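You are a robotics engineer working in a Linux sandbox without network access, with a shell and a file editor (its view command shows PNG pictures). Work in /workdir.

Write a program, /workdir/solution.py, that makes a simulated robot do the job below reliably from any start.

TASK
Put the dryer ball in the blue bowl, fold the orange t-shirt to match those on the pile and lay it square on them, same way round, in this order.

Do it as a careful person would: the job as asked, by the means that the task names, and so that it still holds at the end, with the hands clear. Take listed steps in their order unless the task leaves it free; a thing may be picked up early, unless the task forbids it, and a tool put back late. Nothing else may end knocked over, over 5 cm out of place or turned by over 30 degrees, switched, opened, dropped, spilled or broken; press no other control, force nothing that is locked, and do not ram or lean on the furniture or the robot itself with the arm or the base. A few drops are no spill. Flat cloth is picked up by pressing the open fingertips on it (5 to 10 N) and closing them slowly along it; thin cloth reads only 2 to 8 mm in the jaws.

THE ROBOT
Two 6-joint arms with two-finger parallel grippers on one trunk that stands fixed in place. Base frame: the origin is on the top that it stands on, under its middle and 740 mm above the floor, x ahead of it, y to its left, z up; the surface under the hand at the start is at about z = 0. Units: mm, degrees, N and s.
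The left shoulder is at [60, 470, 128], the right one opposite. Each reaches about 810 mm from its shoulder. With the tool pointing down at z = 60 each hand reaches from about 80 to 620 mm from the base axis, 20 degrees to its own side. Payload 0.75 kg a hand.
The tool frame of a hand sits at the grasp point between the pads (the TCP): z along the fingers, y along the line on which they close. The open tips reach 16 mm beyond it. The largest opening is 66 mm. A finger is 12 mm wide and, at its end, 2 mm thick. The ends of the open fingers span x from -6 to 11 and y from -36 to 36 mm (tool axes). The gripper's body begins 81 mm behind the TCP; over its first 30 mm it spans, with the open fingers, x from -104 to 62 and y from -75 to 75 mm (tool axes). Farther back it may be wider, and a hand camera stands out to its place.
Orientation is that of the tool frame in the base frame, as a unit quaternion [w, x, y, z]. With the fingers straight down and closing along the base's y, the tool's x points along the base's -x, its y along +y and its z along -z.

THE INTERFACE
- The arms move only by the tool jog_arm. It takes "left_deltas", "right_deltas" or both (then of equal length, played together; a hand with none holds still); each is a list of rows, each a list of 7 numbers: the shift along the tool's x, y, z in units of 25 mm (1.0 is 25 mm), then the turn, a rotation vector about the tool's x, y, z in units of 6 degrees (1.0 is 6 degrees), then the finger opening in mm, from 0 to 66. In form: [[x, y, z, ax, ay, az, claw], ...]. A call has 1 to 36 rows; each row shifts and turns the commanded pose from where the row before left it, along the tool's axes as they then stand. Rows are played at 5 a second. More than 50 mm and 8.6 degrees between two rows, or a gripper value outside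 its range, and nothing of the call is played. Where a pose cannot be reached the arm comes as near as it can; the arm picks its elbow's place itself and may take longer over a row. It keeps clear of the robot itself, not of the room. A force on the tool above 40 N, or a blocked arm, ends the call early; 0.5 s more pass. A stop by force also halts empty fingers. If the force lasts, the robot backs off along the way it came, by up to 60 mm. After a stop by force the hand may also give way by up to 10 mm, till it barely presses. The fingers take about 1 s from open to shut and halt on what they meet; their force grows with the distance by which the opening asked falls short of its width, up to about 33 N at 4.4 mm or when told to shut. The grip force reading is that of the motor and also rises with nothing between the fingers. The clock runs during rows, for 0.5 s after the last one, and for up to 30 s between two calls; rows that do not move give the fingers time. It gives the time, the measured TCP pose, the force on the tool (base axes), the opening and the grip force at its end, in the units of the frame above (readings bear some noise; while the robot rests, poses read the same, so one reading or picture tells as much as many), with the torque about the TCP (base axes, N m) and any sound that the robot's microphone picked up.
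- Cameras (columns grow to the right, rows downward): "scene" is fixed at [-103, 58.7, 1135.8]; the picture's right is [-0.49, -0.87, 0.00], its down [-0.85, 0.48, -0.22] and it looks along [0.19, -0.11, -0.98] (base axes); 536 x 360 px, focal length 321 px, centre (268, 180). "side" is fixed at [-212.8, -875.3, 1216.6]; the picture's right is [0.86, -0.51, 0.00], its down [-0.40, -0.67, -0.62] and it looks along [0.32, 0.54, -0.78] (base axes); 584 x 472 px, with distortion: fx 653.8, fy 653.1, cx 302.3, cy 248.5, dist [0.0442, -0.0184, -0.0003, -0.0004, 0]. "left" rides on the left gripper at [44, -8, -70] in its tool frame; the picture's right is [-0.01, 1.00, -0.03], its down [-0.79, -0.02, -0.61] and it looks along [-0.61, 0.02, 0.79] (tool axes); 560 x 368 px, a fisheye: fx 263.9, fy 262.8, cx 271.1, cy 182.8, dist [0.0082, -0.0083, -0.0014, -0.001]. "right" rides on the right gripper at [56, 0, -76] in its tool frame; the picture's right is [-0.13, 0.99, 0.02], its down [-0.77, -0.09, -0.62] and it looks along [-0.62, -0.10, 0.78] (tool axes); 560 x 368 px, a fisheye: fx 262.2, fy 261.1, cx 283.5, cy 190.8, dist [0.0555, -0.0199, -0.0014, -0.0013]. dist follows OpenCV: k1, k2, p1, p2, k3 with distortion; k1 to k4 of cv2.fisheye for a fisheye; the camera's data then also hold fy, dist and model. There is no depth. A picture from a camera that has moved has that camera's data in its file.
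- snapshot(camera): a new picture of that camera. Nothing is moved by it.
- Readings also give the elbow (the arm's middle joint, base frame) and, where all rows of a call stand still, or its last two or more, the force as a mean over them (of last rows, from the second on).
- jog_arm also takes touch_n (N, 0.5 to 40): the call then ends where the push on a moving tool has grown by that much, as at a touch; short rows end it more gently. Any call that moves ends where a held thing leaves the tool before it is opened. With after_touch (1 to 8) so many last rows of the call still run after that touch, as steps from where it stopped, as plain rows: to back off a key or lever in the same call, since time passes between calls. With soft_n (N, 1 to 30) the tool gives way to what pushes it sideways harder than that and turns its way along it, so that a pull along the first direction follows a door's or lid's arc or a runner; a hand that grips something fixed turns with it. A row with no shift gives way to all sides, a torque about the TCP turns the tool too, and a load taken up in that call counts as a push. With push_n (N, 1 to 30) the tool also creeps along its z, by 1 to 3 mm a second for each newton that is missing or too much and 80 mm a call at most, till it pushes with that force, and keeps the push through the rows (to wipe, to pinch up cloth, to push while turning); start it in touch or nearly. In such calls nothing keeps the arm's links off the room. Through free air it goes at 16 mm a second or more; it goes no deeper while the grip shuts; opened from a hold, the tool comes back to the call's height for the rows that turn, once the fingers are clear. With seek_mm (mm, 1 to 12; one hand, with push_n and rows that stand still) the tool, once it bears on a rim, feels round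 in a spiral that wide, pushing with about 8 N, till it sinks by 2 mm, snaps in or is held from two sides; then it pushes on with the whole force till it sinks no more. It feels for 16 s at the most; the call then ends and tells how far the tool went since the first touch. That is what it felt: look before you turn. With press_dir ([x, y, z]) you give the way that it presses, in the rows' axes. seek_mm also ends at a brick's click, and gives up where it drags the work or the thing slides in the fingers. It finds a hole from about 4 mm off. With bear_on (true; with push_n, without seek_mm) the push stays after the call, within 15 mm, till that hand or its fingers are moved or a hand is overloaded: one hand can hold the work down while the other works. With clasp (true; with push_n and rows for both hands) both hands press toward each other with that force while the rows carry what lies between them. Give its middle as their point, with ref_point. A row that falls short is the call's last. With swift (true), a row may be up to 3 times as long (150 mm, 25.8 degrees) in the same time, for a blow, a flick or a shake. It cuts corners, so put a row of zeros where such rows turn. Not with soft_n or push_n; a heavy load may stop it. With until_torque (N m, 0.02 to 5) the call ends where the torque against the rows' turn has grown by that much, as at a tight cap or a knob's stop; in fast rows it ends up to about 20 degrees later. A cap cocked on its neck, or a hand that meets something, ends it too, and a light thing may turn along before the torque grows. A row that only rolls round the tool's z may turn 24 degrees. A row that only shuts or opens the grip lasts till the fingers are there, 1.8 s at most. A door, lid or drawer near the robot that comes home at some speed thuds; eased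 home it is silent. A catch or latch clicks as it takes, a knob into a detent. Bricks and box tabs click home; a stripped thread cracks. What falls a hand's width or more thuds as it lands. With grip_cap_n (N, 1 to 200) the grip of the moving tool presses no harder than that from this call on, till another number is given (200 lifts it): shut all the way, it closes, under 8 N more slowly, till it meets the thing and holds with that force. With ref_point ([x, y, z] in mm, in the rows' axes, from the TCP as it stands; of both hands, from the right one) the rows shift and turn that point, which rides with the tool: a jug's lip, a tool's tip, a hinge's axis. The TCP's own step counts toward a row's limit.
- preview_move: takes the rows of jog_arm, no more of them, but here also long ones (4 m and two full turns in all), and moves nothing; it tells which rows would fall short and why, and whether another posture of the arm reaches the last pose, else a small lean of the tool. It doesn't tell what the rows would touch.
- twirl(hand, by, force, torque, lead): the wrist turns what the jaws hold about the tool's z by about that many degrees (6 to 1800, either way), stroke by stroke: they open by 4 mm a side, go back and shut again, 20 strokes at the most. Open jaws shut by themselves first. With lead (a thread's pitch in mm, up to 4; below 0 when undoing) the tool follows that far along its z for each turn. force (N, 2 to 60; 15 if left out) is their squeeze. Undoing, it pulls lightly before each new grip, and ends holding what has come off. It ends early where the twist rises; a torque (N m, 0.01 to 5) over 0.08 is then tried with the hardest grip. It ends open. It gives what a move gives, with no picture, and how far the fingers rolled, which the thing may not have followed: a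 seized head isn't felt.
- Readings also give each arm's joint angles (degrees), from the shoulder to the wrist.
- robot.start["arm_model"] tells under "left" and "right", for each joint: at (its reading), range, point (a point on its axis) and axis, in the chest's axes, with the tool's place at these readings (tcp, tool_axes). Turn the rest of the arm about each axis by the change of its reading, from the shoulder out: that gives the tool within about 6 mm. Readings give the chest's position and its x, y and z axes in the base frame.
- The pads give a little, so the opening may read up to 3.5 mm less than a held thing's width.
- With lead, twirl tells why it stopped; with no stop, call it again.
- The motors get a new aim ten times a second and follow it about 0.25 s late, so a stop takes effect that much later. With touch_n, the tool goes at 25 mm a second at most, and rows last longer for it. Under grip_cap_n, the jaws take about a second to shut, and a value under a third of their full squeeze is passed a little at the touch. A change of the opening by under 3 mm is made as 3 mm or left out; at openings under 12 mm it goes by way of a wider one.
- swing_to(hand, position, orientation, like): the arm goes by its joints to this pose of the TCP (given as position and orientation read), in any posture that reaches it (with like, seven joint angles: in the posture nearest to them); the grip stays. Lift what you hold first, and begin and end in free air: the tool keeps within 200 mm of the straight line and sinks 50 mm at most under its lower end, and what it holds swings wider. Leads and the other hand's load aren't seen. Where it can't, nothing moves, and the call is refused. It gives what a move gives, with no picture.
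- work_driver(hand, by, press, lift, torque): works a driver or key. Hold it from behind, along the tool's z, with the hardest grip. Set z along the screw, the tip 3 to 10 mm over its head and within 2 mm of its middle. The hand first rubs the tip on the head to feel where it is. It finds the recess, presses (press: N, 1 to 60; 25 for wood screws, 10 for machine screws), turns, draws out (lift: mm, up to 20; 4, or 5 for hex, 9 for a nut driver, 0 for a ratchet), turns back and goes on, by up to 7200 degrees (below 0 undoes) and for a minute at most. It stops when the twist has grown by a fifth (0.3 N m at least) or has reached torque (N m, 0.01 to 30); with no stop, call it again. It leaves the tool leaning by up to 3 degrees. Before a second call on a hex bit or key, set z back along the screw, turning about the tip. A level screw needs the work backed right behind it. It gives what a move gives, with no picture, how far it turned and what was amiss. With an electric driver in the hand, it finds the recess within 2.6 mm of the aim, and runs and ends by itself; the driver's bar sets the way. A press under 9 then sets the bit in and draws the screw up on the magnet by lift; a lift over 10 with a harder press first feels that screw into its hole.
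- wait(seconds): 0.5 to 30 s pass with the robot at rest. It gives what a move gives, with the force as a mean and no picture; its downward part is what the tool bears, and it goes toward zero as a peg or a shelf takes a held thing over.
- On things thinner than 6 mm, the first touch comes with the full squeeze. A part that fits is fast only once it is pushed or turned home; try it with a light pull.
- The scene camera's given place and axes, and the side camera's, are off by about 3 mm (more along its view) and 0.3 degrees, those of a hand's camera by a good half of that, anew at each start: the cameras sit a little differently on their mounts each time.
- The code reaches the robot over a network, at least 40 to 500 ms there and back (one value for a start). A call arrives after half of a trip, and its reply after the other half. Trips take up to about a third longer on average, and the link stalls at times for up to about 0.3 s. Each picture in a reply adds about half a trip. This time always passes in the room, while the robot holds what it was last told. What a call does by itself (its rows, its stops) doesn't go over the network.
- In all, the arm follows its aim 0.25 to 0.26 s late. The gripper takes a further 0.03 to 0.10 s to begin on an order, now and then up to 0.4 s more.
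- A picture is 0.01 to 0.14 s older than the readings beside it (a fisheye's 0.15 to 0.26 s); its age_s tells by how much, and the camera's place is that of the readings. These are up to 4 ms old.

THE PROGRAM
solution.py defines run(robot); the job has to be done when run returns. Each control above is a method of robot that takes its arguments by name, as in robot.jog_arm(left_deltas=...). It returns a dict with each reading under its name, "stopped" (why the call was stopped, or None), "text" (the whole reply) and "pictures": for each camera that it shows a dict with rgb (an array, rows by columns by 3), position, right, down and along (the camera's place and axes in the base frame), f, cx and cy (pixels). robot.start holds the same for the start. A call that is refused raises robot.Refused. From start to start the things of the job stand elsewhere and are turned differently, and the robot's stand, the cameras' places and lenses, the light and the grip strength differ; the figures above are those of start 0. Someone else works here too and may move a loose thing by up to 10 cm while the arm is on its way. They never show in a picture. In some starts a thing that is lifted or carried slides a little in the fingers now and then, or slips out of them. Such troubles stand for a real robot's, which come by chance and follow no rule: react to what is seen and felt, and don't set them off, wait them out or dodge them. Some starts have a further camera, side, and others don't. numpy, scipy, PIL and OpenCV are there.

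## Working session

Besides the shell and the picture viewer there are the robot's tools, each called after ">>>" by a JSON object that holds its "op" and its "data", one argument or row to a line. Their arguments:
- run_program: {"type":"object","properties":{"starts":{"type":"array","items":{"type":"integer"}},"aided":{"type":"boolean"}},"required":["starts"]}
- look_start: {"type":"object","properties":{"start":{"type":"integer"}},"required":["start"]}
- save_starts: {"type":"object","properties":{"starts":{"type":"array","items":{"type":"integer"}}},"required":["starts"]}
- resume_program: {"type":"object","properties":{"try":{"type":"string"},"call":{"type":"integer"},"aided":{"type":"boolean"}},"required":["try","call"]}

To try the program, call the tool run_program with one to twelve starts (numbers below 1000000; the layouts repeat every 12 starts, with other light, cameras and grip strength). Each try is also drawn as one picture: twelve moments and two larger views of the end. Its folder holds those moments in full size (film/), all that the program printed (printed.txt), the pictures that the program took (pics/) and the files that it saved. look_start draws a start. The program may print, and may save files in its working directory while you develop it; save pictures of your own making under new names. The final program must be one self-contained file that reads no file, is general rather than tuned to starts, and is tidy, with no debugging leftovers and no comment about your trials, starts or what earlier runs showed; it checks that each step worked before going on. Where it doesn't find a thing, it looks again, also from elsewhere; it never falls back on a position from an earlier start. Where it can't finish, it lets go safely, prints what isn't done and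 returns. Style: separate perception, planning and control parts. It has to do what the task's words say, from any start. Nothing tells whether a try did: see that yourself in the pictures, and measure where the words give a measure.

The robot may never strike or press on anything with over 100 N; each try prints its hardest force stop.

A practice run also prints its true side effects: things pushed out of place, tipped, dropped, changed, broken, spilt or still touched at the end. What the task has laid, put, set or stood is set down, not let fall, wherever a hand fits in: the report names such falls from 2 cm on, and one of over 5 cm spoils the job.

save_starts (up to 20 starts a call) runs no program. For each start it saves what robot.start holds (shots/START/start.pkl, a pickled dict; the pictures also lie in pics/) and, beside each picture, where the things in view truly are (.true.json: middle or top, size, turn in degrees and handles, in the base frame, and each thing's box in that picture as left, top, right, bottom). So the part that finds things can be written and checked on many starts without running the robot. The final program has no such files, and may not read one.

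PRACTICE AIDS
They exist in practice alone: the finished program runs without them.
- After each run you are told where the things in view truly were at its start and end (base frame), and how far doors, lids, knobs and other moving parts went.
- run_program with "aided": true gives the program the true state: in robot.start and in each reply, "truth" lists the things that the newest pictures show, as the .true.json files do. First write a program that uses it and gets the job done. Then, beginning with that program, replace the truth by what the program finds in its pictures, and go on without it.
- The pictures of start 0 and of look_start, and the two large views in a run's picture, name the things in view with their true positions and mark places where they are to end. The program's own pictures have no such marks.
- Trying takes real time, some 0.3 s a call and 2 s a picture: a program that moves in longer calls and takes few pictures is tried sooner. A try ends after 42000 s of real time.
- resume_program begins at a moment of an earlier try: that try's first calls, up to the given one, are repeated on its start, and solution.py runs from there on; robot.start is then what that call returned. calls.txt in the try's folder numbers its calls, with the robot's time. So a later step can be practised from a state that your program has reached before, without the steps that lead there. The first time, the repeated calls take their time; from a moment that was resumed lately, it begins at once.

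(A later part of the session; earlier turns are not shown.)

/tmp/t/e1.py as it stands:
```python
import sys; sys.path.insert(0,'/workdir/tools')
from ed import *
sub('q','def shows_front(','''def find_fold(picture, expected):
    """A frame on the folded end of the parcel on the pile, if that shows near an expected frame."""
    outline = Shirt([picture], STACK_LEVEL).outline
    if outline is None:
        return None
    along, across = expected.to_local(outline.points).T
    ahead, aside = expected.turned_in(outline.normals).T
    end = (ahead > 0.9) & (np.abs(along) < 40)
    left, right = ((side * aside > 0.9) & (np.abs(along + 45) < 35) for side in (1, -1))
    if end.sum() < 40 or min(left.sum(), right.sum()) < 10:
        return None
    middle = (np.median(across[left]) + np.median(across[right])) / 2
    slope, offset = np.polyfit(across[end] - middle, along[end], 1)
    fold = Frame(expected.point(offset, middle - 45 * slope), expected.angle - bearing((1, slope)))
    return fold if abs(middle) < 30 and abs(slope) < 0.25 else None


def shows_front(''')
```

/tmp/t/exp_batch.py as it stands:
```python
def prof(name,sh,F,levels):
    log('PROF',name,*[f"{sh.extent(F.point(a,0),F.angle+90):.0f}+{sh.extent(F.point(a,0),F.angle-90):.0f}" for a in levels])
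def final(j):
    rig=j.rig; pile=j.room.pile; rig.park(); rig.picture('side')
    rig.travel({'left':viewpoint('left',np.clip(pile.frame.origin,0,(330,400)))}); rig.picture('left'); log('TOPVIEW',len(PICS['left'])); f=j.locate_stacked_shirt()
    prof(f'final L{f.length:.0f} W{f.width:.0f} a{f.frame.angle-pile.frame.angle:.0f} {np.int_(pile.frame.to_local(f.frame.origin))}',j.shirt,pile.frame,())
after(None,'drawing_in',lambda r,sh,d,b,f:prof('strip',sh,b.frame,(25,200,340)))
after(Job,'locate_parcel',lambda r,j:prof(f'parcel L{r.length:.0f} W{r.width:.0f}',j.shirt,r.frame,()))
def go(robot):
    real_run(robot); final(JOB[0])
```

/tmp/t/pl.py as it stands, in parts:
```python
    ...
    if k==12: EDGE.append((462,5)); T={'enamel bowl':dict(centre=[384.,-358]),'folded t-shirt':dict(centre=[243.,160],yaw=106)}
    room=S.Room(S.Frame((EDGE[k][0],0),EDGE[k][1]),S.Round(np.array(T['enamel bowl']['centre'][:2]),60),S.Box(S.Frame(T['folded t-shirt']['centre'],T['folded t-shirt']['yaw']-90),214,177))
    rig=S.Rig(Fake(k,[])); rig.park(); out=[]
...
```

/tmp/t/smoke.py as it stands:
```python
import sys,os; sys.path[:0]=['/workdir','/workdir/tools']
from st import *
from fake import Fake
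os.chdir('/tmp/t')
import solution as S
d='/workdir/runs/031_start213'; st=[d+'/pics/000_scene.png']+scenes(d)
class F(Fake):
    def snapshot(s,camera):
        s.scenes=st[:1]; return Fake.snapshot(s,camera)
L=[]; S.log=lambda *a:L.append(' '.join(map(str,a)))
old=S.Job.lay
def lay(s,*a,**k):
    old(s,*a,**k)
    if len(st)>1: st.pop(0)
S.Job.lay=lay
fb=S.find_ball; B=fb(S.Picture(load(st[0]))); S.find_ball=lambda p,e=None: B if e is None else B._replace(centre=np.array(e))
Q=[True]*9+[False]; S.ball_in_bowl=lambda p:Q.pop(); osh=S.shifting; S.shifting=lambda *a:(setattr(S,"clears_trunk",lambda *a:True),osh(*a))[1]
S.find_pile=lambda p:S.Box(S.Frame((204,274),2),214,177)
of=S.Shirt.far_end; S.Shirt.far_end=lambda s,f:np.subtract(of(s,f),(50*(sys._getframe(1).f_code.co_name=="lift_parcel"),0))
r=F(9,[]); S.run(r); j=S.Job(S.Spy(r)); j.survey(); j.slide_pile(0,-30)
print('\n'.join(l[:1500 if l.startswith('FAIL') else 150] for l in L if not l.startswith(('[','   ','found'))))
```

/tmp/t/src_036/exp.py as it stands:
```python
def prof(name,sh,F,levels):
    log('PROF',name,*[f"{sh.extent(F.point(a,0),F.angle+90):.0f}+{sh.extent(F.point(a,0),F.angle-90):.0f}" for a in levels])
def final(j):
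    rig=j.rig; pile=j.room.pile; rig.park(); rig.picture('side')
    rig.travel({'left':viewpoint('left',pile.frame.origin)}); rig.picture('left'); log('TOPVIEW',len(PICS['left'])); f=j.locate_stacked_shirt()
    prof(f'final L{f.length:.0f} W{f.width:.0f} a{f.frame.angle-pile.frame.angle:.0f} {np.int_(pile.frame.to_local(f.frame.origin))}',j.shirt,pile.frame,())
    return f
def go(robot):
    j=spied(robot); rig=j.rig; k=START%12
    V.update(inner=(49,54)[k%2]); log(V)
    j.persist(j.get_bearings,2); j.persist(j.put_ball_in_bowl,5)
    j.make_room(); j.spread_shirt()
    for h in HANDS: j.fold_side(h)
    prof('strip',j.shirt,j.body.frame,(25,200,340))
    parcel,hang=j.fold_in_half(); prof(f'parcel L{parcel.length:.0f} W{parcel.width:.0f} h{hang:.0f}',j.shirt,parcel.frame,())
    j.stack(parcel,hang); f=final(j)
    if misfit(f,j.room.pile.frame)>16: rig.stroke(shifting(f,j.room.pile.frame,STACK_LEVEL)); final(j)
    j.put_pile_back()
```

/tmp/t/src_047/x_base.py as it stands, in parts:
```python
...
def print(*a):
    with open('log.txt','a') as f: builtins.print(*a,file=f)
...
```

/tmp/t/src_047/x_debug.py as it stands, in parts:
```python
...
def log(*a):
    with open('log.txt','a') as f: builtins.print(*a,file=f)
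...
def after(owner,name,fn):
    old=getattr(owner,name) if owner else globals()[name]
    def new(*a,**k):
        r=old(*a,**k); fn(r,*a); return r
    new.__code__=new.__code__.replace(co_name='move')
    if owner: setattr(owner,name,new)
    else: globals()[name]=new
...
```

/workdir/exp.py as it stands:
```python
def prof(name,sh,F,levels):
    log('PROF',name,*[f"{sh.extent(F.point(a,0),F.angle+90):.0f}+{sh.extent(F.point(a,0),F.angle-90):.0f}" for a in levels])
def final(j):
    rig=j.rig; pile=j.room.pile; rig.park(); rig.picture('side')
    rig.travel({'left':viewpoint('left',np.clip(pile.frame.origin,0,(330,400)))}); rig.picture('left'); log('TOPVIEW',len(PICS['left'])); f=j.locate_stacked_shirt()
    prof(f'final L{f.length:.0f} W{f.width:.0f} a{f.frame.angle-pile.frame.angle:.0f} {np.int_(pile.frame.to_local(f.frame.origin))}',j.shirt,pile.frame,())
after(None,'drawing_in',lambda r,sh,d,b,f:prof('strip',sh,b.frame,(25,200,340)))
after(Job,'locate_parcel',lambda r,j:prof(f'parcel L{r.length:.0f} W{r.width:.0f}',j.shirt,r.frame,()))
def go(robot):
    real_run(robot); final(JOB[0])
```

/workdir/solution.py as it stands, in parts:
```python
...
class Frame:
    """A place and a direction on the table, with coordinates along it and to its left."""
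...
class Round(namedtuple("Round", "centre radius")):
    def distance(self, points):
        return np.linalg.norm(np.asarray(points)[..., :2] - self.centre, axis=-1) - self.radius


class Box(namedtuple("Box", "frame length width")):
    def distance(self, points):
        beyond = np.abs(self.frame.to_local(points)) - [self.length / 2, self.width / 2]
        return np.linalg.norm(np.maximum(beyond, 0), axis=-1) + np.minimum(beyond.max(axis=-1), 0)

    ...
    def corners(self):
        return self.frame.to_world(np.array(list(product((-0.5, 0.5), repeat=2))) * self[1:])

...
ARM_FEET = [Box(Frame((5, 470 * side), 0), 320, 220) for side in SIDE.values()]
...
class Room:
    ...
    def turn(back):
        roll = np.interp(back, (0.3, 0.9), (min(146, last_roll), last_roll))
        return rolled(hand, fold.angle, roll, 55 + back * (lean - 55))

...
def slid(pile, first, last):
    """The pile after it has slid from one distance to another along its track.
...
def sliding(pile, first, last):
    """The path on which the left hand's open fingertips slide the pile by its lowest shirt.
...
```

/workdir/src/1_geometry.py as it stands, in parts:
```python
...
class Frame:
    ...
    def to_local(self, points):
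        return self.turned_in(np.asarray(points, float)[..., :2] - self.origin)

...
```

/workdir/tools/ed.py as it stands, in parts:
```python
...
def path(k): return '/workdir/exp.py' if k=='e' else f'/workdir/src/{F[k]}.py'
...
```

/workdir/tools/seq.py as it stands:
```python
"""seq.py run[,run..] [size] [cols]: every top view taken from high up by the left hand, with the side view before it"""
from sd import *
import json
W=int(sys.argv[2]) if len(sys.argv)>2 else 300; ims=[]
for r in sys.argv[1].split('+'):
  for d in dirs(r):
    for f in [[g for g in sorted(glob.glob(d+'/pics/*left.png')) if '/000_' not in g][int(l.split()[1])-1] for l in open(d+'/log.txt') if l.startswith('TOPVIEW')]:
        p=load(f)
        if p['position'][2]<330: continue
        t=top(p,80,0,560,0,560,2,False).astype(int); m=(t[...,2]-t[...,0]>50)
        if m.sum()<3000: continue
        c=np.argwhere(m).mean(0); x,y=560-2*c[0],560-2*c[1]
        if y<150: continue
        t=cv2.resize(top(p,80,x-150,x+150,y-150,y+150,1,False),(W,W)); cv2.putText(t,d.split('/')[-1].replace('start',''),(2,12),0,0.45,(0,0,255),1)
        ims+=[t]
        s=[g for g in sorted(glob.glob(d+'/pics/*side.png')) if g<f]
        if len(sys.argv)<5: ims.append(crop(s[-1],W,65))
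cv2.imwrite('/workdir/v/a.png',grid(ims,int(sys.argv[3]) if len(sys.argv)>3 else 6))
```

View /workdir/v/a.png

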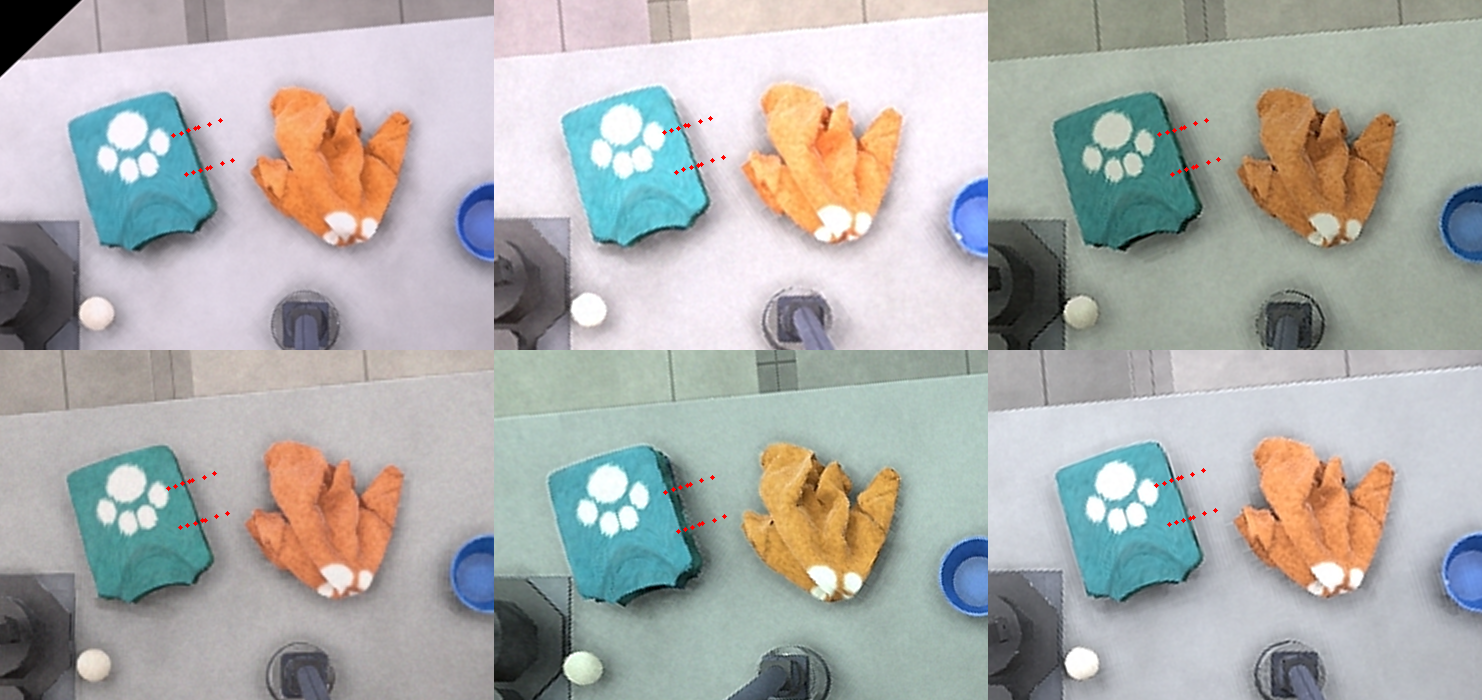

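```bash
cd /workdir; cat > /tmp/t/sl.py <<'EOF'
import sys; sys.path.insert(0,'/workdir')
import solution as S, numpy as np
for c in ((232,244),(222,246),(236,250),(228,252)):
  for d in (0,20,30):
    pile=S.slid(S.Box(S.Frame(c,17.4),214,178),0,d); w=S.sliding(pile,d,-40); g=w[0]
    F=np.array([g.tip+g.turn.apply([0,q*g.opening/2,0]) for q in (1,-1)])
    print(c,d,int(pile.distance(S.ARM_FEET[0].corners()).min()),g.tip,int(g.opening),S.ARM_FEET[0].distance(F))
for c,a in (((290,306),-17),((278,304),-12),((282,229),2),((271,313),-9)):
    w=S.sliding(S.Box(S.Frame(c,a),214,178),0,-60); print(c,w[0].tip,w[0].opening)
EOF
python /tmp/t/sl.py; grep "shift\|beyond" runs/043_start303/log.txt runs/042_start291/log.txt | cut -c6-60 | tr '\n' ' '
```

```text
(232, 244) 0 41 [211.1 384.2  45. ] 16 [53.  39.2]
(232, 244) 20 21 [205.1 403.3  45. ] 14 [46.4 33.8]
(232, 244) 30 11 [202.2 412.8  45. ] 14 [43.5 30.9]
(222, 246) 0 36 [201.1 386.2  45. ] 13 [41.9 30.4]
(222, 246) 20 16 [195.1 405.3  45. ] 13 [35.9 24.4]
(222, 246) 30 6 [192.2 414.8  45. ] 13 [32.9 21.4]
(236, 250) 0 37 [215.1 390.2  45. ] 16 [57.  43.2]
(236, 250) 20 17 [209.1 409.3  45. ] 16 [51.1 37.2]
(236, 250) 30 7 [206.2 418.8  45. ] 16 [48.1 34.2]
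(228, 252) 0 32 [207.1 392.2  45. ] 14 [48.4 35.8]
(228, 252) 20 12 [201.1 411.3  45. ] 14 [42.4 29.8]
(228, 252) 30 2 [198.2 420.8  45. ] 14 [39.5 26.9]
(290, 306) [352.  433.5  45. ] 66.0
(278, 304) [328.6 436.4  45. ] 66.0
(282, 229) [299.1 369.7  45. ] 66.0
(271, 313) [314.6 447.8  45. ] 66.0
043_start303/log.txt:shift -5.551650516935955 043_start303/log.txt:   beyond 8 043_start303/log.txt:   beyond 8 043_start303/log.txt:   beyond 18 043_start303/log.txt:   beyond 28 043_start303/log.txt:   beyond 40 043_start303/log.txt:shift -36.34976017247697 043_start303/log.txt:   beyond 40 043_start303/log.txt:shift -36.408254790826895 043_start303/log.txt:shift -5.435123834857669 042_start291/log.txt:shift 1.3726081854252588 042_start291/log.txt:   beyond 10 042_start291/log.txt:   beyond 10 042_start291/log.txt:   beyond 24 042_start291/log.txt:   beyond 28 042_start291/log.txt:   beyond 40 042_start291/log.txt:shift -27.69352625701371 042_start291/log.txt:   beyond 40 042_start291/log.txt:shift -27.75733624111023 042_start291/log.txt:shift -2.903066323738957 
```

```bash
cd /workdir; sed -i "s/    room=S.Room(S.Frame((EDGE\[k\]\[0\],0)/    if k==3: T['folded t-shirt']=dict(centre=[230.,246],yaw=107.4)\n&/" /tmp/t/pl.py; ./mk; python /tmp/t/pl.py > /tmp/t/pl.out; grep -c 'FAIL\|WRAP' /tmp/t/pl.out; sed -n 4p /tmp/t/pl.out; cd tools; python /tmp/t/smoke.py | grep -c FAIL; cd ..; cat >> exp.py <<'EOF'
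after(Job,'locate_stacked_shirt',lambda f,j:log(f'STACKED L{f.length:.0f} W{f.width:.0f} a{f.frame.angle-j.room.pile.frame.angle:.0f} {np.int_(j.room.pile.frame.to_local(f.frame.origin))}'))
EOF
cp exp.py /tmp/t/exp_batch.py; ./mk
```

```text
unused ['START']
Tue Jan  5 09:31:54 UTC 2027
0
3 F([103. -40.],-7.0) F([238.1 214. ],11.1) crowd 9317 d0=20 s2[10,10][27,27] f[3,0][27,0] f[0,0][0,14] c[0,0][26,0] c[0,0][0,34] h[14,14][39,41] [-1] [-1] [-1] [-1] [-1] [4] [16] [26] [36] 66 14 66 t[11,11][35,38] -33 fl[23,23][23,23] [True, True] sm[35,38][35,38] sh[15,17][15,23] 0 dr[15,15][15,15]
0
unused ['START']
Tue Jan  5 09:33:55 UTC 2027
```

>>> {"op": "run_program", "data": {
  "starts": [324,325,326,327,328,329,330,331,332,333,334,335]
}}

```text
start 324: the program ran to its end; ended at 441 s after 224 calls; force stops 0; side effects: none; picture: runs/049_start324/film.png
truly, at the start (base frame, mm): dryer ball middle [100.0, 258.0, 27.0], turned 71.0 degrees; blue bowl top [272.0, -494.0, 3.0], turned 97.0 degrees; orange t-shirt middle [270.0, -110.0, 20.0], its own corners (two of the hem, then the upper outer ends) [[311.0, -109.0, 2.0], [319.0, -85.0, 1.0], [238.0, -19.0, 1.0], [392.0, -172.0, 1.0]], the middle of its top edge [281.0, -158.0, 1.0], 28% lying open; enamel bowl middle [272.0, -494.0, 19.0], turned 97.0 degrees; folded t-shirt middle [336.0, 383.0, 51.0], turned 91.0 degrees; folded t-shirt middle [328.0, 375.0, 30.0], turned 92.0 degrees; folded t-shirt middle [334.0, 384.0, 10.0], turned 89.0 degrees
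truly, at the end (base frame, mm): dryer ball middle [278.0, -488.0, 31.0], turned -15.0 degrees; blue bowl top [272.0, -494.0, 3.0], turned 97.0 degrees; orange t-shirt middle [344.0, 383.0, 76.0], its own corners (two of the hem, then the upper outer ends) [[279.0, 348.0, 71.0], [274.0, 387.0, 71.0], [321.0, 329.0, 76.0], [299.0, 443.0, 71.0]], the middle of its top edge [227.0, 364.0, 63.0], 27% lying open; folded t-shirt middle [334.0, 380.0, 51.0], turned 95.0 degrees; enamel bowl middle [272.0, -494.0, 19.0], turned 97.0 degrees; folded t-shirt middle [331.0, 370.0, 30.0], turned 93.0 degrees; folded t-shirt middle [335.0, 375.0, 10.0], turned 91.0 degrees; side brush middle [265.0, 832.0, 41.0], turned 88.0 degrees; side brush middle [105.0, 838.0, 41.0], turned 88.0 degrees

start 325: the program ran to its end; ended at 335 s after 229 calls; force stops 0; side effects: none; picture: runs/049_start325/film.png
truly, at the start (base frame, mm): dryer ball middle [56.0, 200.0, 26.0], turned -123.0 degrees; blue bowl top [237.0, -402.0, 3.0], turned 83.0 degrees; orange t-shirt middle [157.0, -86.0, 20.0], its own corners (two of the hem, then the upper outer ends) [[199.0, -91.0, 2.0], [209.0, -69.0, 0.0], [139.0, 8.0, 0.0], [269.0, -166.0, 1.0]], the middle of its top edge [161.0, -135.0, 0.0], 28% lying open; folded t-shirt middle [291.0, 293.0, 51.0], turned 96.0 degrees; folded t-shirt middle [285.0, 283.0, 30.0], turned 97.0 degrees; folded t-shirt middle [289.0, 289.0, 9.0], turned 95.0 degrees; enamel bowl middle [237.0, -402.0, 20.0], turned 83.0 degrees; side brush middle [284.0, 767.0, 39.0], turned 84.0 degrees; side brush middle [125.0, 784.0, 39.0], turned 84.0 degrees
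truly, at the end (base frame, mm): dryer ball middle [237.0, -404.0, 30.0], turned -131.0 degrees; blue bowl top [237.0, -402.0, 3.0], turned 83.0 degrees; orange t-shirt middle [303.0, 292.0, 74.0], its own corners (two of the hem, then the upper outer ends) [[225.0, 267.0, 69.0], [223.0, 288.0, 72.0], [287.0, 275.0, 75.0], [267.0, 311.0, 74.0]], the middle of its top edge [196.0, 279.0, 68.0], 25% lying open; enamel bowl middle [237.0, -402.0, 20.0], turned 83.0 degrees; folded t-shirt middle [294.0, 288.0, 51.0], turned 95.0 degrees; folded t-shirt middle [287.0, 278.0, 30.0], turned 96.0 degrees; folded t-shirt middle [292.0, 283.0, 9.0], turned 94.0 degrees; side brush middle [284.0, 767.0, 39.0], turned 84.0 degrees; side brush middle [125.0, 784.0, 39.0], turned 84.0 degrees

start 326: the program ran to its end; ended at 353 s after 231 calls; force stops 0; side effects: none; picture: runs/049_start326/film.png
truly, at the start (base frame, mm): dryer ball middle [105.0, 292.0, 21.0], turned 118.0 degrees; blue bowl top [294.0, -416.0, -2.0], turned 52.0 degrees; orange t-shirt middle [205.0, -49.0, 15.0], its own corners (two of the hem, then the upper outer ends) [[239.0, -72.0, -4.0], [259.0, -58.0, -4.0], [233.0, 43.0, -5.0], [267.0, -171.0, -4.0]], the middle of its top edge [185.0, -94.0, -5.0], 29% lying open; enamel bowl middle [294.0, -416.0, 13.0], turned 52.0 degrees; folded t-shirt middle [301.0, 358.0, 46.0], turned 93.0 degrees; folded t-shirt middle [294.0, 351.0, 25.0], turned 95.0 degrees; folded t-shirt middle [300.0, 360.0, 4.0], turned 92.0 degrees
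truly, at the end (base frame, mm): dryer ball middle [290.0, -417.0, 25.0], turned 42.0 degrees; blue bowl top [294.0, -416.0, -2.0], turned 52.0 degrees; orange t-shirt middle [313.0, 357.0, 71.0], its own corners (two of the hem, then the upper outer ends) [[251.0, 335.0, 65.0], [257.0, 371.0, 65.0], [280.0, 404.0, 77.0], [261.0, 337.0, 76.0]], the middle of its top edge [200.0, 338.0, 58.0], 28% lying open; folded t-shirt middle [301.0, 356.0, 46.0], turned 100.0 degrees; enamel bowl middle [294.0, -416.0, 13.0], turned 52.0 degrees; folded t-shirt middle [295.0, 344.0, 25.0], turned 101.0 degrees; folded t-shirt middle [299.0, 351.0, 4.0], turned 98.0 degrees; side brush middle [196.0, 818.0, 36.0], turned 92.0 degrees

start 327: the program ran to its end; ended at 395 s after 240 calls; force stops 0; side effects: none; picture: runs/049_start327/film.png
truly, at the start (base frame, mm): dryer ball middle [18.0, 328.0, 21.0], turned -59.0 degrees; blue bowl top [158.0, -292.0, 0.0], turned 103.0 degrees; orange t-shirt middle [242.0, -38.0, 17.0], its own corners (two of the hem, then the upper outer ends) [[281.0, -51.0, -1.0], [296.0, -32.0, -2.0], [244.0, 59.0, -3.0], [334.0, -139.0, -2.0]], the middle of its top edge [235.0, -86.0, -3.0], 29% lying open; folded t-shirt middle [233.0, 254.0, 48.0], turned 107.0 degrees; folded t-shirt middle [229.0, 243.0, 27.0], turned 108.0 degrees; folded t-shirt middle [232.0, 250.0, 6.0], turned 105.0 degrees; enamel bowl middle [158.0, -292.0, 17.0], turned 103.0 degrees
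truly, at the end (base frame, mm): dryer ball middle [157.0, -292.0, 25.0], turned -89.0 degrees; blue bowl top [158.0, -292.0, 0.0], turned 103.0 degrees; orange t-shirt middle [240.0, 256.0, 74.0], its own corners (two of the hem, then the upper outer ends) [[169.0, 224.0, 68.0], [176.0, 262.0, 70.0], [220.0, 225.0, 78.0], [201.0, 261.0, 80.0]], the middle of its top edge [132.0, 236.0, 60.0], 27% lying open; folded t-shirt middle [232.0, 253.0, 48.0], turned 102.0 degrees; folded t-shirt middle [227.0, 242.0, 27.0], turned 104.0 degrees; enamel bowl middle [158.0, -292.0, 17.0], turned 103.0 degrees; folded t-shirt middle [231.0, 247.0, 6.0], turned 101.0 degrees; side brush middle [139.0, 863.0, 34.0], turned 95.0 degrees

start 328: the program ran to its end; ended at 392 s after 236 calls; force stops 0; side effects: none; picture: runs/049_start328/film.png
truly, at the start (base frame, mm): dryer ball middle [73.0, 311.0, 24.0], turned 72.0 degrees; blue bowl top [357.0, -252.0, 4.0], turned 75.0 degrees; orange t-shirt middle [249.0, 45.0, 21.0], its own corners (two of the hem, then the upper outer ends) [[280.0, 17.0, 2.0], [301.0, 28.0, 1.0], [290.0, 132.0, 1.0], [293.0, -85.0, 2.0]], the middle of its top edge [224.0, 3.0, 1.0], 28% lying open; folded t-shirt middle [284.0, 332.0, 52.0], turned 89.0 degrees; folded t-shirt middle [276.0, 326.0, 31.0], turned 90.0 degrees; folded t-shirt middle [283.0, 334.0, 10.0], turned 88.0 degrees; enamel bowl middle [357.0, -252.0, 20.0], turned 75.0 degrees
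truly, at the end (base frame, mm): dryer ball middle [356.0, -250.0, 28.0], turned 40.0 degrees; blue bowl top [357.0, -252.0, 4.0], turned 75.0 degrees; orange t-shirt middle [294.0, 330.0, 77.0], its own corners (two of the hem, then the upper outer ends) [[240.0, 335.0, 70.0], [240.0, 421.0, 72.0], [271.0, 291.0, 82.0], [242.0, 287.0, 84.0]], the middle of its top edge [166.0, 331.0, 64.0], 28% lying open; folded t-shirt middle [286.0, 333.0, 52.0], turned 85.0 degrees; folded t-shirt middle [280.0, 329.0, 31.0], turned 87.0 degrees; folded t-shirt middle [285.0, 333.0, 10.0], turned 84.0 degrees; enamel bowl middle [357.0, -252.0, 20.0], turned 75.0 degrees; side brush middle [253.0, 913.0, 38.0], turned 88.0 degrees

start 329: the program ran to its end; ended at 488 s after 239 calls; force stops 0; side effects: none; picture: runs/049_start329/film.png
truly, at the start (base frame, mm): dryer ball middle [72.0, 268.0, 24.0], turned 17.0 degrees; blue bowl top [266.0, -323.0, 2.0], turned 69.0 degrees; orange t-shirt middle [296.0, -90.0, 18.0], its own corners (two of the hem, then the upper outer ends) [[328.0, -117.0, 0.0], [349.0, -104.0, -1.0], [333.0, -1.0, -1.0], [346.0, -218.0, -1.0]], the middle of its top edge [272.0, -133.0, -1.0], 29% lying open; enamel bowl middle [266.0, -323.0, 17.0], turned 69.0 degrees; folded t-shirt middle [307.0, 313.0, 50.0], turned 84.0 degrees; folded t-shirt middle [301.0, 312.0, 28.0], turned 85.0 degrees; folded t-shirt middle [308.0, 320.0, 8.0], turned 82.0 degrees
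truly, at the end (base frame, mm): dryer ball middle [263.0, -323.0, 27.0], turned -28.0 degrees; blue bowl top [266.0, -323.0, 2.0], turned 69.0 degrees; orange t-shirt middle [320.0, 309.0, 74.0], its own corners (two of the hem, then the upper outer ends) [[246.0, 294.0, 70.0], [245.0, 329.0, 73.0], [304.0, 260.0, 76.0], [258.0, 343.0, 73.0]], the middle of its top edge [214.0, 326.0, 62.0], 25% lying open; folded t-shirt middle [312.0, 311.0, 50.0], turned 86.0 degrees; folded t-shirt middle [307.0, 309.0, 28.0], turned 87.0 degrees; folded t-shirt middle [312.0, 314.0, 8.0], turned 84.0 degrees; enamel bowl middle [266.0, -323.0, 17.0], turned 69.0 degrees; side brush middle [228.0, 834.0, 35.0], turned 89.0 degrees

start 330: the program ran to its end; ended at 368 s after 235 calls; force stops 0; side effects: none; picture: runs/049_start330/film.png
truly, at the start (base frame, mm): dryer ball middle [23.0, 187.0, 17.0], turned -88.0 degrees; blue bowl top [364.0, -310.0, -6.0], turned 94.0 degrees; orange t-shirt middle [180.0, -134.0, 11.0], its own corners (two of the hem, then the upper outer ends) [[211.0, -162.0, -7.0], [232.0, -150.0, -8.0], [219.0, -46.0, -9.0], [226.0, -264.0, -8.0]], the middle of its top edge [155.0, -177.0, -8.0], 28% lying open; enamel bowl middle [364.0, -310.0, 11.0], turned 94.0 degrees; folded t-shirt middle [313.0, 358.0, 42.0], turned 102.0 degrees; folded t-shirt middle [307.0, 350.0, 21.0], turned 103.0 degrees; folded t-shirt middle [311.0, 355.0, 0.0], turned 100.0 degrees
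truly, at the end (base frame, mm): dryer ball middle [364.0, -308.0, 21.0], turned -130.0 degrees; blue bowl top [364.0, -310.0, -6.0], turned 94.0 degrees; orange t-shirt middle [320.0, 351.0, 66.0], its own corners (two of the hem, then the upper outer ends) [[249.0, 319.0, 56.0], [251.0, 330.0, 59.0], [297.0, 366.0, 83.0], [260.0, 343.0, 78.0]], the middle of its top edge [208.0, 318.0, 54.0], 27% lying open; folded t-shirt middle [311.0, 356.0, 42.0], turned 102.0 degrees; folded t-shirt middle [307.0, 349.0, 21.0], turned 103.0 degrees; folded t-shirt middle [311.0, 351.0, 0.0], turned 101.0 degrees; enamel bowl middle [364.0, -310.0, 11.0], turned 94.0 degrees; side brush middle [273.0, 803.0, 33.0], turned 87.0 degrees; side brush middle [114.0, 812.0, 33.0], turned 87.0 degrees

start 331: the program ran to its end; ended at 482 s after 249 calls; force stops 0; side effects: none; picture: runs/049_start331/film.png
truly, at the start (base frame, mm): dryer ball middle [33.0, 269.0, 16.0], turned -140.0 degrees; blue bowl top [150.0, -222.0, -6.0], turned 103.0 degrees; orange t-shirt middle [242.0, 55.0, 11.0], its own corners (two of the hem, then the upper outer ends) [[281.0, 40.0, -7.0], [297.0, 59.0, -8.0], [248.0, 151.0, -9.0], [330.0, -50.0, -8.0]], the middle of its top edge [233.0, 7.0, -8.0], 29% lying open; folded t-shirt middle [318.0, 385.0, 42.0], turned 100.0 degrees; folded t-shirt middle [312.0, 374.0, 21.0], turned 101.0 degrees; folded t-shirt middle [316.0, 382.0, 0.0], turned 98.0 degrees; enamel bowl middle [150.0, -222.0, 9.0], turned 103.0 degrees
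truly, at the end (base frame, mm): dryer ball middle [146.0, -226.0, 20.0], turned -134.0 degrees; blue bowl top [150.0, -222.0, -6.0], turned 103.0 degrees; orange t-shirt middle [324.0, 386.0, 66.0], its own corners (two of the hem, then the upper outer ends) [[248.0, 339.0, 64.0], [251.0, 377.0, 61.0], [293.0, 393.0, 82.0], [282.0, 424.0, 61.0]], the middle of its top edge [217.0, 352.0, 54.0], 27% lying open; folded t-shirt middle [316.0, 380.0, 42.0], turned 101.0 degrees; folded t-shirt middle [311.0, 371.0, 21.0], turned 103.0 degrees; folded t-shirt middle [316.0, 373.0, 0.0], turned 101.0 degrees; enamel bowl middle [150.0, -222.0, 9.0], turned 103.0 degrees

start 332: the program ran to its end; ended at 395 s after 249 calls; force stops 0; side effects: none; picture: runs/049_start332/film.png
truly, at the start (base frame, mm): dryer ball middle [11.0, 204.0, 25.0], turned -77.0 degrees; blue bowl top [224.0, -253.0, 3.0], turned 101.0 degrees; orange t-shirt middle [243.0, 22.0, 20.0], its own corners (two of the hem, then the upper outer ends) [[284.0, 13.0, 1.0], [297.0, 34.0, 0.0], [236.0, 118.0, 0.0], [346.0, -69.0, 1.0]], the middle of its top edge [242.0, -27.0, 0.0], 29% lying open; enamel bowl middle [224.0, -253.0, 19.0], turned 101.0 degrees; folded t-shirt middle [305.0, 393.0, 51.0], turned 89.0 degrees; folded t-shirt middle [297.0, 386.0, 30.0], turned 90.0 degrees; folded t-shirt middle [305.0, 394.0, 9.0], turned 88.0 degrees
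truly, at the end (base frame, mm): dryer ball middle [205.0, -252.0, 29.0], turned -75.0 degrees; blue bowl top [217.0, -251.0, 3.0], turned 104.0 degrees; orange t-shirt middle [306.0, 381.0, 75.0], its own corners (two of the hem, then the upper outer ends) [[246.0, 358.0, 67.0], [236.0, 403.0, 65.0], [284.0, 406.0, 81.0], [251.0, 383.0, 85.0]], the middle of its top edge [189.0, 381.0, 62.0], 27% lying open; folded t-shirt middle [306.0, 387.0, 51.0], turned 91.0 degrees; folded t-shirt middle [298.0, 378.0, 30.0], turned 92.0 degrees; folded t-shirt middle [304.0, 384.0, 9.0], turned 90.0 degrees; enamel bowl middle [217.0, -251.0, 19.0], turned 104.0 degrees; side brush middle [245.0, 907.0, 40.0], turned 88.0 degrees

start 333: the program ran to its end; ended at 405 s after 202 calls; force stops 0; side effects: none; picture: runs/049_start333/film.png
truly, at the start (base frame, mm): dryer ball middle [-4.0, 279.0, 23.0], turned 82.0 degrees; blue bowl top [240.0, -349.0, 2.0], turned 61.0 degrees; orange t-shirt middle [230.0, 13.0, 19.0], its own corners (two of the hem, then the upper outer ends) [[270.0, 0.0, 1.0], [285.0, 20.0, -1.0], [231.0, 109.0, -1.0], [325.0, -87.0, 0.0]], the middle of its top edge [225.0, -36.0, -1.0], 29% lying open; folded t-shirt middle [204.0, 274.0, 50.0], turned 92.0 degrees; folded t-shirt middle [196.0, 268.0, 29.0], turned 93.0 degrees; enamel bowl middle [240.0, -349.0, 18.0], turned 61.0 degrees; folded t-shirt middle [204.0, 277.0, 8.0], turned 90.0 degrees
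truly, at the end (base frame, mm): dryer ball middle [242.0, -349.0, 27.0], turned 60.0 degrees; blue bowl top [240.0, -349.0, 2.0], turned 61.0 degrees; orange t-shirt middle [219.0, 275.0, 73.0], its own corners (two of the hem, then the upper outer ends) [[141.0, 255.0, 68.0], [147.0, 296.0, 70.0], [195.0, 229.0, 73.0], [186.0, 324.0, 69.0]], the middle of its top edge [99.0, 271.0, 62.0], 27% lying open; enamel bowl middle [240.0, -349.0, 18.0], turned 61.0 degrees; folded t-shirt middle [204.0, 274.0, 50.0], turned 92.0 degrees; folded t-shirt middle [196.0, 268.0, 29.0], turned 93.0 degrees; folded t-shirt middle [204.0, 277.0, 8.0], turned 90.0 degrees; side brush middle [192.0, 840.0, 39.0], turned 91.0 degrees

start 334: the program ran to its end; ended at 406 s after 222 calls; force stops 0; side effects: none; picture: runs/049_start334/film.png
truly, at the start (base frame, mm): dryer ball middle [-5.0, 331.0, 19.0], turned 40.0 degrees; blue bowl top [257.0, -308.0, -2.0], turned 53.0 degrees; orange t-shirt middle [179.0, -21.0, 15.0], its own corners (two of the hem, then the upper outer ends) [[221.0, -27.0, -3.0], [232.0, -6.0, -4.0], [165.0, 74.0, -5.0], [289.0, -104.0, -4.0]], the middle of its top edge [182.0, -70.0, -4.0], 29% lying open; folded t-shirt middle [281.0, 317.0, 46.0], turned 80.0 degrees; folded t-shirt middle [275.0, 320.0, 25.0], turned 81.0 degrees; folded t-shirt middle [282.0, 324.0, 4.0], turned 79.0 degrees; enamel bowl middle [257.0, -308.0, 15.0], turned 53.0 degrees
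truly, at the end (base frame, mm): dryer ball middle [257.0, -309.0, 23.0], turned 70.0 degrees; blue bowl top [257.0, -308.0, -2.0], turned 53.0 degrees; orange t-shirt middle [289.0, 319.0, 71.0], its own corners (two of the hem, then the upper outer ends) [[198.0, 313.0, 69.0], [213.0, 328.0, 68.0], [281.0, 260.0, 79.0], [264.0, 398.0, 72.0]], the middle of its top edge [182.0, 329.0, 59.0], 24% lying open; folded t-shirt middle [281.0, 317.0, 46.0], turned 80.0 degrees; folded t-shirt middle [275.0, 320.0, 25.0], turned 81.0 degrees; folded t-shirt middle [282.0, 324.0, 4.0], turned 79.0 degrees; enamel bowl middle [257.0, -308.0, 15.0], turned 53.0 degrees; side brush middle [211.0, 829.0, 36.0], turned 90.0 degrees

start 335: the program ran to its end; ended at 411 s after 264 calls; force stops 1, the hardest at 42 N; side effects: none; picture: runs/049_start335/film.png
truly, at the start (base frame, mm): dryer ball middle [52.0, 163.0, 23.0], turned 119.0 degrees; blue bowl top [221.0, -325.0, 0.0], turned 64.0 degrees; orange t-shirt middle [160.0, -83.0, 17.0], its own corners (two of the hem, then the upper outer ends) [[192.0, -110.0, -1.0], [213.0, -98.0, -3.0], [197.0, 6.0, -3.0], [210.0, -211.0, -2.0]], the middle of its top edge [136.0, -127.0, -3.0], 29% lying open; enamel bowl middle [221.0, -325.0, 17.0], turned 64.0 degrees; folded t-shirt middle [272.0, 296.0, 48.0], turned 105.0 degrees; folded t-shirt middle [267.0, 287.0, 27.0], turned 106.0 degrees; folded t-shirt middle [271.0, 292.0, 6.0], turned 104.0 degrees
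truly, at the end (base frame, mm): dryer ball middle [211.0, -320.0, 27.0], turned 142.0 degrees; blue bowl top [219.0, -322.0, 0.0], turned 66.0 degrees; orange t-shirt middle [297.0, 283.0, 73.0], its own corners (two of the hem, then the upper outer ends) [[246.0, 270.0, 66.0], [231.0, 305.0, 66.0], [292.0, 257.0, 84.0], [234.0, 248.0, 75.0]], the middle of its top edge [176.0, 277.0, 60.0], 27% lying open; folded t-shirt middle [279.0, 294.0, 48.0], turned 100.0 degrees; folded t-shirt middle [273.0, 282.0, 27.0], turned 101.0 degrees; enamel bowl middle [219.0, -322.0, 17.0], turned 66.0 degrees; folded t-shirt middle [277.0, 285.0, 6.0], turned 98.0 degrees; side brush middle [192.0, 838.0, 34.0], turned 91.0 degrees
```

```bash
cd /workdir; cp -r src /tmp/t/src_049; tools/ev 049 | cut -c1-260; for d in runs/049*; do echo ${d##*start} $(cat $d/printed.txt) $(grep "PROF parcel" $d/log.txt | tail -1 | cut -c12-) $(grep "STACKED\|NOTE drag.* 74" $d/log.txt | sed 's/STACKED//' | tr '\n' ';'); done; rm -f v/a.png; cd tools; python seq.py 049 300 6 1
```

```text
324 NOTE bowl [6 1];shift -0;shift -86;shift -86;shift -4;
325 NOTE bowl [ 0 -3];shift -0;shift -50;shift -50;shift -4;
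326 NOTE bowl [ 2 -5];shift 0;shift -73;shift -73;shift -1;
327 NOTE bowl [-2 3];shift 0;shift 20;shift 21;shift -35;shift -35;shift -0;
328 NOTE bowl [-5 2];shift -0;NOTE drag [ 1 -18 ] 14;shift -45;shift -45;shift 0;
329 NOTE bowl [ 2 -8];shift 0;shift -30;shift -30;shift -1;
330 NOTE bowl [ 2 -6];shift 0;shift -100;shift -100;shift -0;
331 NOTE bowl [-9 5];shift 0;NOTE drag [ -0 -24] 14;shift -105;NOTE drag [ 5 -2 ] 74;shift -105;shift -4;
332 NOTE bowl [-15 -0];shift -0;shift -92;NOTE drag [14 -1 ] 74;NOTE drag [11 -0] 74;NOTE drag [ 9 -0] 74;shift -92;shift -5;
333 NOTE bowl [ 5 -8];shift 0;shift 0;
334 NOTE bowl [ 5 -8];SETBACK a move was cut short (stopped in row 2 (right hand): the held thing left the tool;;shift 0;NOTE drag [ 4 -9] 74;shift 0;
335 NOTE bowl [-7 7];shift -0;NOTE drag [ -0 -37] 14;shift -71;SETBACK a move was cut short (stopped in row 4 (right hand): the force on the tool passed ;MISS;shift -71;shift -4;
324 L238 W178 L236 W182 a4 [-4 2]; L236 W182 a4 [-4 2]; L239 W182 a19 [-16 83]; L239 W182 a4 [-4 2];
325 L233 W180 L217 W185 a2 [3 3]; L216 W186 a2 [3 3]; L216 W186 a9 [ 1 51]; L216 W186 a2 [3 3];
326 L241 W192 L230 W202 a0 [-5 0]; L230 W202 a0 [-4 0]; L231 W201 a13 [-12 70]; L231 W201 a0 [-5 0];
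327 L231 W189 L221 W191 a-0 [-4 1]; L221 W191 a-0 [-4 1]; L221 W191 a4 [-4 37]; L221 W191 a-1 [-4 1];
328 L246 W187 L242 W195 a1 [-7 6]; L242 W195 a1 [-7 6]; L241 W196 a6 [-7 52]; L241 W196 a1 [-7 6];
329 L234 W177 L222 W190 a0 [-5 5]; L222 W190 a0 [-5 5]; L222 W189 a3 [-3 34]; L222 W190 a0 [-5 5];
330 L235 W184 L233 W186 a2 [-5 -7]; L233 W186 a2 [-5 -7]; L235 W185 a18 [-19 90]; L235 W185 a2 [-5 -7];
331 L235 W178 L230 W185 a6 [-5 1];NOTE drag [ 5.5 -2. ] 74.0; L231 W183 a4 [-1 2]; L231 W183 a4 [-1 2]; L232 W185 a21 [-22 101]; L233 W185 a4 [-1 2];
332 L240 W182 L226 W200 a-4 [-14 -2];NOTE drag [14.9 -1. ] 74.0; L227 W200 a-5 [-10 -1];NOTE drag [11.1 -0.6] 74.0; L228 W199 a-4 [-9 -1];NOTE drag [ 9.6 -0.3] 74.0; L228 W199 a-4 [-8 -2]; L228 W199 a-4 [-8 -2]; L231 W199 a11 [-20 81]; L231 W199 a-4 [-8 -2];
333 L239 W181 L237 W184 a-3 [0 1]; L237 W184 a-3 [0 1]; L237 W184 a-3 [0 1];
334 L225 W172 L221 W181 a8 [-5 8];NOTE drag [ 4. -9.4] 74.0; L222 W179 a4 [-3 2]; L222 W178 a4 [-3 2]; L222 W179 a4 [-3 2];
335 L243 W174 L235 W199 a-2 [ 0 -6]; L235 W199 a-2 [ 0 -6]; L238 W199 a9 [-2 62]; L238 W199 a-2 [ 0 -6];
```

View /workdir/v/a.png

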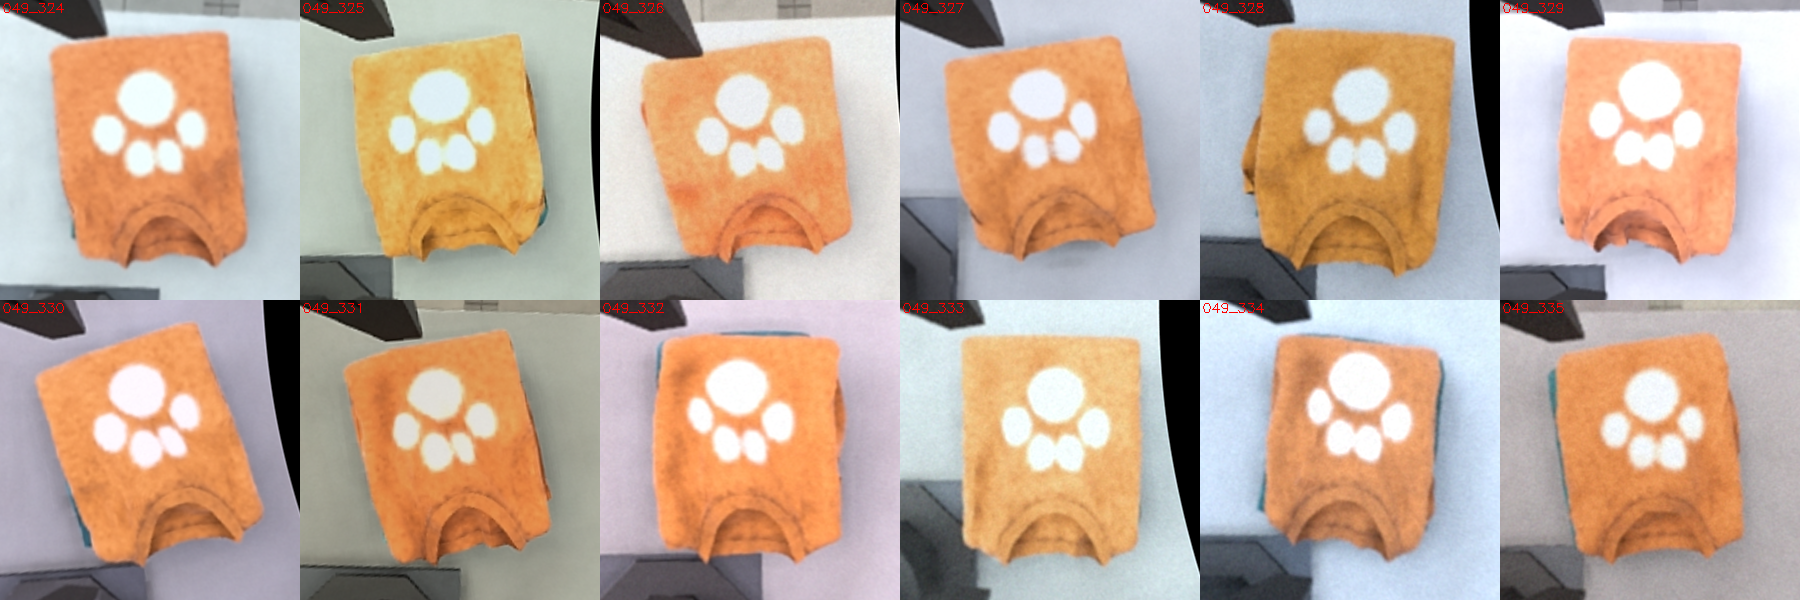

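```bash
cd /workdir; grep -B6 -A14 "SETBACK" runs/049_start335/log.txt | cut -c1-210; for d in runs/049*; do echo ${d##*start} $(grep "take/pinch" $d/log.txt | tail -1 | cut -d' ' -f4-); done
```

```text
[199 303s/1219] lift_parcel/take l[362 30 57] e[-2 1 3] F[ 1 -1 4] w44.4 L11 | r[ 365 -105 60] e[0 2 6] F[0 0 3] w45.2 L13
[203 306s/1232] pinch/press l[365 29 4] e[-2 0 7] F[ 0 0 16] w44.9 L11 | r[ 366 -106 6] e[1 2 7] F[1 1 3] w45.2 L13
[204 307s/1244] pinch/press l[365 29 4] e[-2 1 0] F[-2 3 6] w44.7 L11 | r[ 366 -106 4] e[ 1 3 11] F[-2 -4 12] w45.5 L13
[205 307s/1257] pinch/press l[365 29 4] e[-2 0 5] F[-1 1 11] w44.7 L11
[206 309s/1282] take/pinch l[367 17 3] e[ 1 16 9] F[0 1 1] w19.4 L14 | r[ 368 -101 3] e[ 4 -19 14] F[1 0 2] w20.3 L16
   !! ['stopped in row 4 (right hand): the force on the tool passed its limit at 42 N (the readings are from after the stop); the commanded pose is now the measured one']
SETBACK a move was cut short (stopped in row 4 (right hand): the force on the tool passed its limit at 42 N (the readings are from after the stop); the commanded pose is now the measured one) ['take', 'pinch', 
MISS
[207 310s/1299] _lg/let_go l[367 18 3] e[ 1 -1 8] F[ 2 -2 1] w24.4 L14 | r[ 368 -101 3] e[2 1 7] F[3 4 2] w24.4 L16
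[208 311s/1316] _lg/let_go l[363 27 60] e[-3 2 -5] F[ 0 -1 -6] w23.5 L13 | r[ 364 -111 59] e[-3 -3 -4] F[ 1 1 -5] w24.1 L14
[209 315s/1318] look_at_shirt/park l[337 501 197] e[-3 1 -1] F[ 2 0 -4] w23.5 L1 | r[ 338 -499 198] e[-2 1 0] F[ 1 0 -4] w24.1 L2
[211 319s/1322] lift_parcel/take l[372 28 70] e[ 3 2 15] F[ 1 -1 3] w42.3 L14 | r[ 369 -107 70] e[ 1 1 15] F[1 2 4] w44.4 L15
[215 322s/1330] pinch/press l[370 25 14] e[ 4 1 16] F[ 2 -1 3] w42.3 L14 | r[ 371 -108 14] e[ 4 1 15] F[1 0 4] w44.4 L15
[216 322s/1338] pinch/press l[371 25 6] e[ 4 0 16] F[ 2 -1 4] w42.3 L14 | r[ 370 -108 9] e[ 4 1 15] F[2 1 4] w44.4 L15
[217 323s/1347] pinch/press l[371 24 5] e[ 5 0 21] F[ 0 3 13] w42.9 L14 | r[ 370 -108 5] e[ 4 2 16] F[ 0 -1 9] w44.7 L15
[218 326s/1398] take/pinch l[375 -5 3] e[ 9 -4 24] F[ 3 -2 12] w7.5 L24 | r[375 -80 4] e[ 9 2 21] F[ 3 0 11] w5.2 L25
[219 329s/1465] lift_parcel/carry l[244 22 181] e[-2 0 6] F[ 6 -11 0] w6.7 L55 | r[246 -99 180] e[1 1 5] F[ 7 9 -1] w4.9 L56
[221 337s/1603] stack/carry l[266 281 121] e[27 -2 37] F[ 7 -2 -1] w6.4 L39 | r[265 160 114] e[26 -2 30] F[ 8 19 0] w4.9 L39
[222 339s/1635] stack/carry l[241 283 94] e[ 2 0 10] F[ 1 -1 4] w6.4 L38 | r[241 161 90] e[2 0 6] F[ 3 11 1] w4.9 L39
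[224 341s/1667] _lg/let_go l[241 283 92] e[2 0 8] F[1 0 4] w24.4 L38 | r[241 160 88] e[ 1 -1 4] F[3 8 1] w23.8 L39
[225 342s/1687] _lg/let_go l[237 301 142] e[-2 3 1] F[ 1 -2 -6] w24.4 L38 | r[239 142 144] e[ -1 -4 -12] F[ 0 2 -5] w23.8 L37
324 l[371 35 6] e[ 5 -4 17] F[ 2 0 16] w7.5 L25 | r[371 -38 6] e[ 5 2 17] F[ 2 -1 15] w8.8 L25
325 l[383 30 6] e[ 7 -4 18] F[ 2 1 15] w8.7 L24 | r[375 -46 6] e[ 6 3 12] F[ 3 0 13] w9.0 L24
326 l[358 57 3] e[ 5 -3 12] F[ 2 -1 11] w7.0 L24 | r[363 -23 6] e[ 6 1 13] F[ 5 3 11] w7.6 L24
327 l[394 -34 2] e[ 8 -1 12] F[ 6 -6 12] w8.0 L21 | r[ 383 -112 3] e[ 5 2 12] F[ 3 0 12] w8.6 L24
328 l[388 32 3] e[ 7 -1 15] F[ 4 -1 14] w6.7 L25 | r[392 -43 4] e[ 7 2 15] F[ 4 2 15] w7.4 L24
329 l[363 32 5] e[ 5 -2 12] F[ 4 -1 12] w8.7 L25 | r[362 -44 5] e[ 6 4 11] F[ 4 2 14] w7.5 L23
330 l[380 32 5] e[ 6 -2 16] F[ 2 0 15] w7.7 L26 | r[378 -44 7] e[ 5 2 14] F[ 3 1 14] w8.7 L24
331 l[373 38 3] e[ 5 -6 15] F[ 4 -1 15] w7.7 L24 | r[377 -37 5] e[ 8 3 12] F[ 5 1 13] w8.9 L24
332 l[374 43 5] e[ 7 -1 12] F[ 2 0 11] w8.3 L24 | r[371 -38 6] e[ 6 1 12] F[ 2 0 13] w7.4 L24
333 l[361 13 4] e[ 6 -3 11] F[ 3 -2 11] w8.4 L23 | r[364 -63 4] e[ 5 4 14] F[ 3 -2 13] w8.1 L23
334 l[367 37 6] e[ 8 -6 22] F[ 4 -2 14] w8.6 L26 | r[359 -37 5] e[ 8 5 18] F[ 4 2 10] w7.0 L24
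335 l[375 -5 3] e[ 9 -4 24] F[ 3 -2 12] w7.5 L24 | r[375 -80 4] e[ 9 2 21] F[ 3 0 11] w5.2 L25
```

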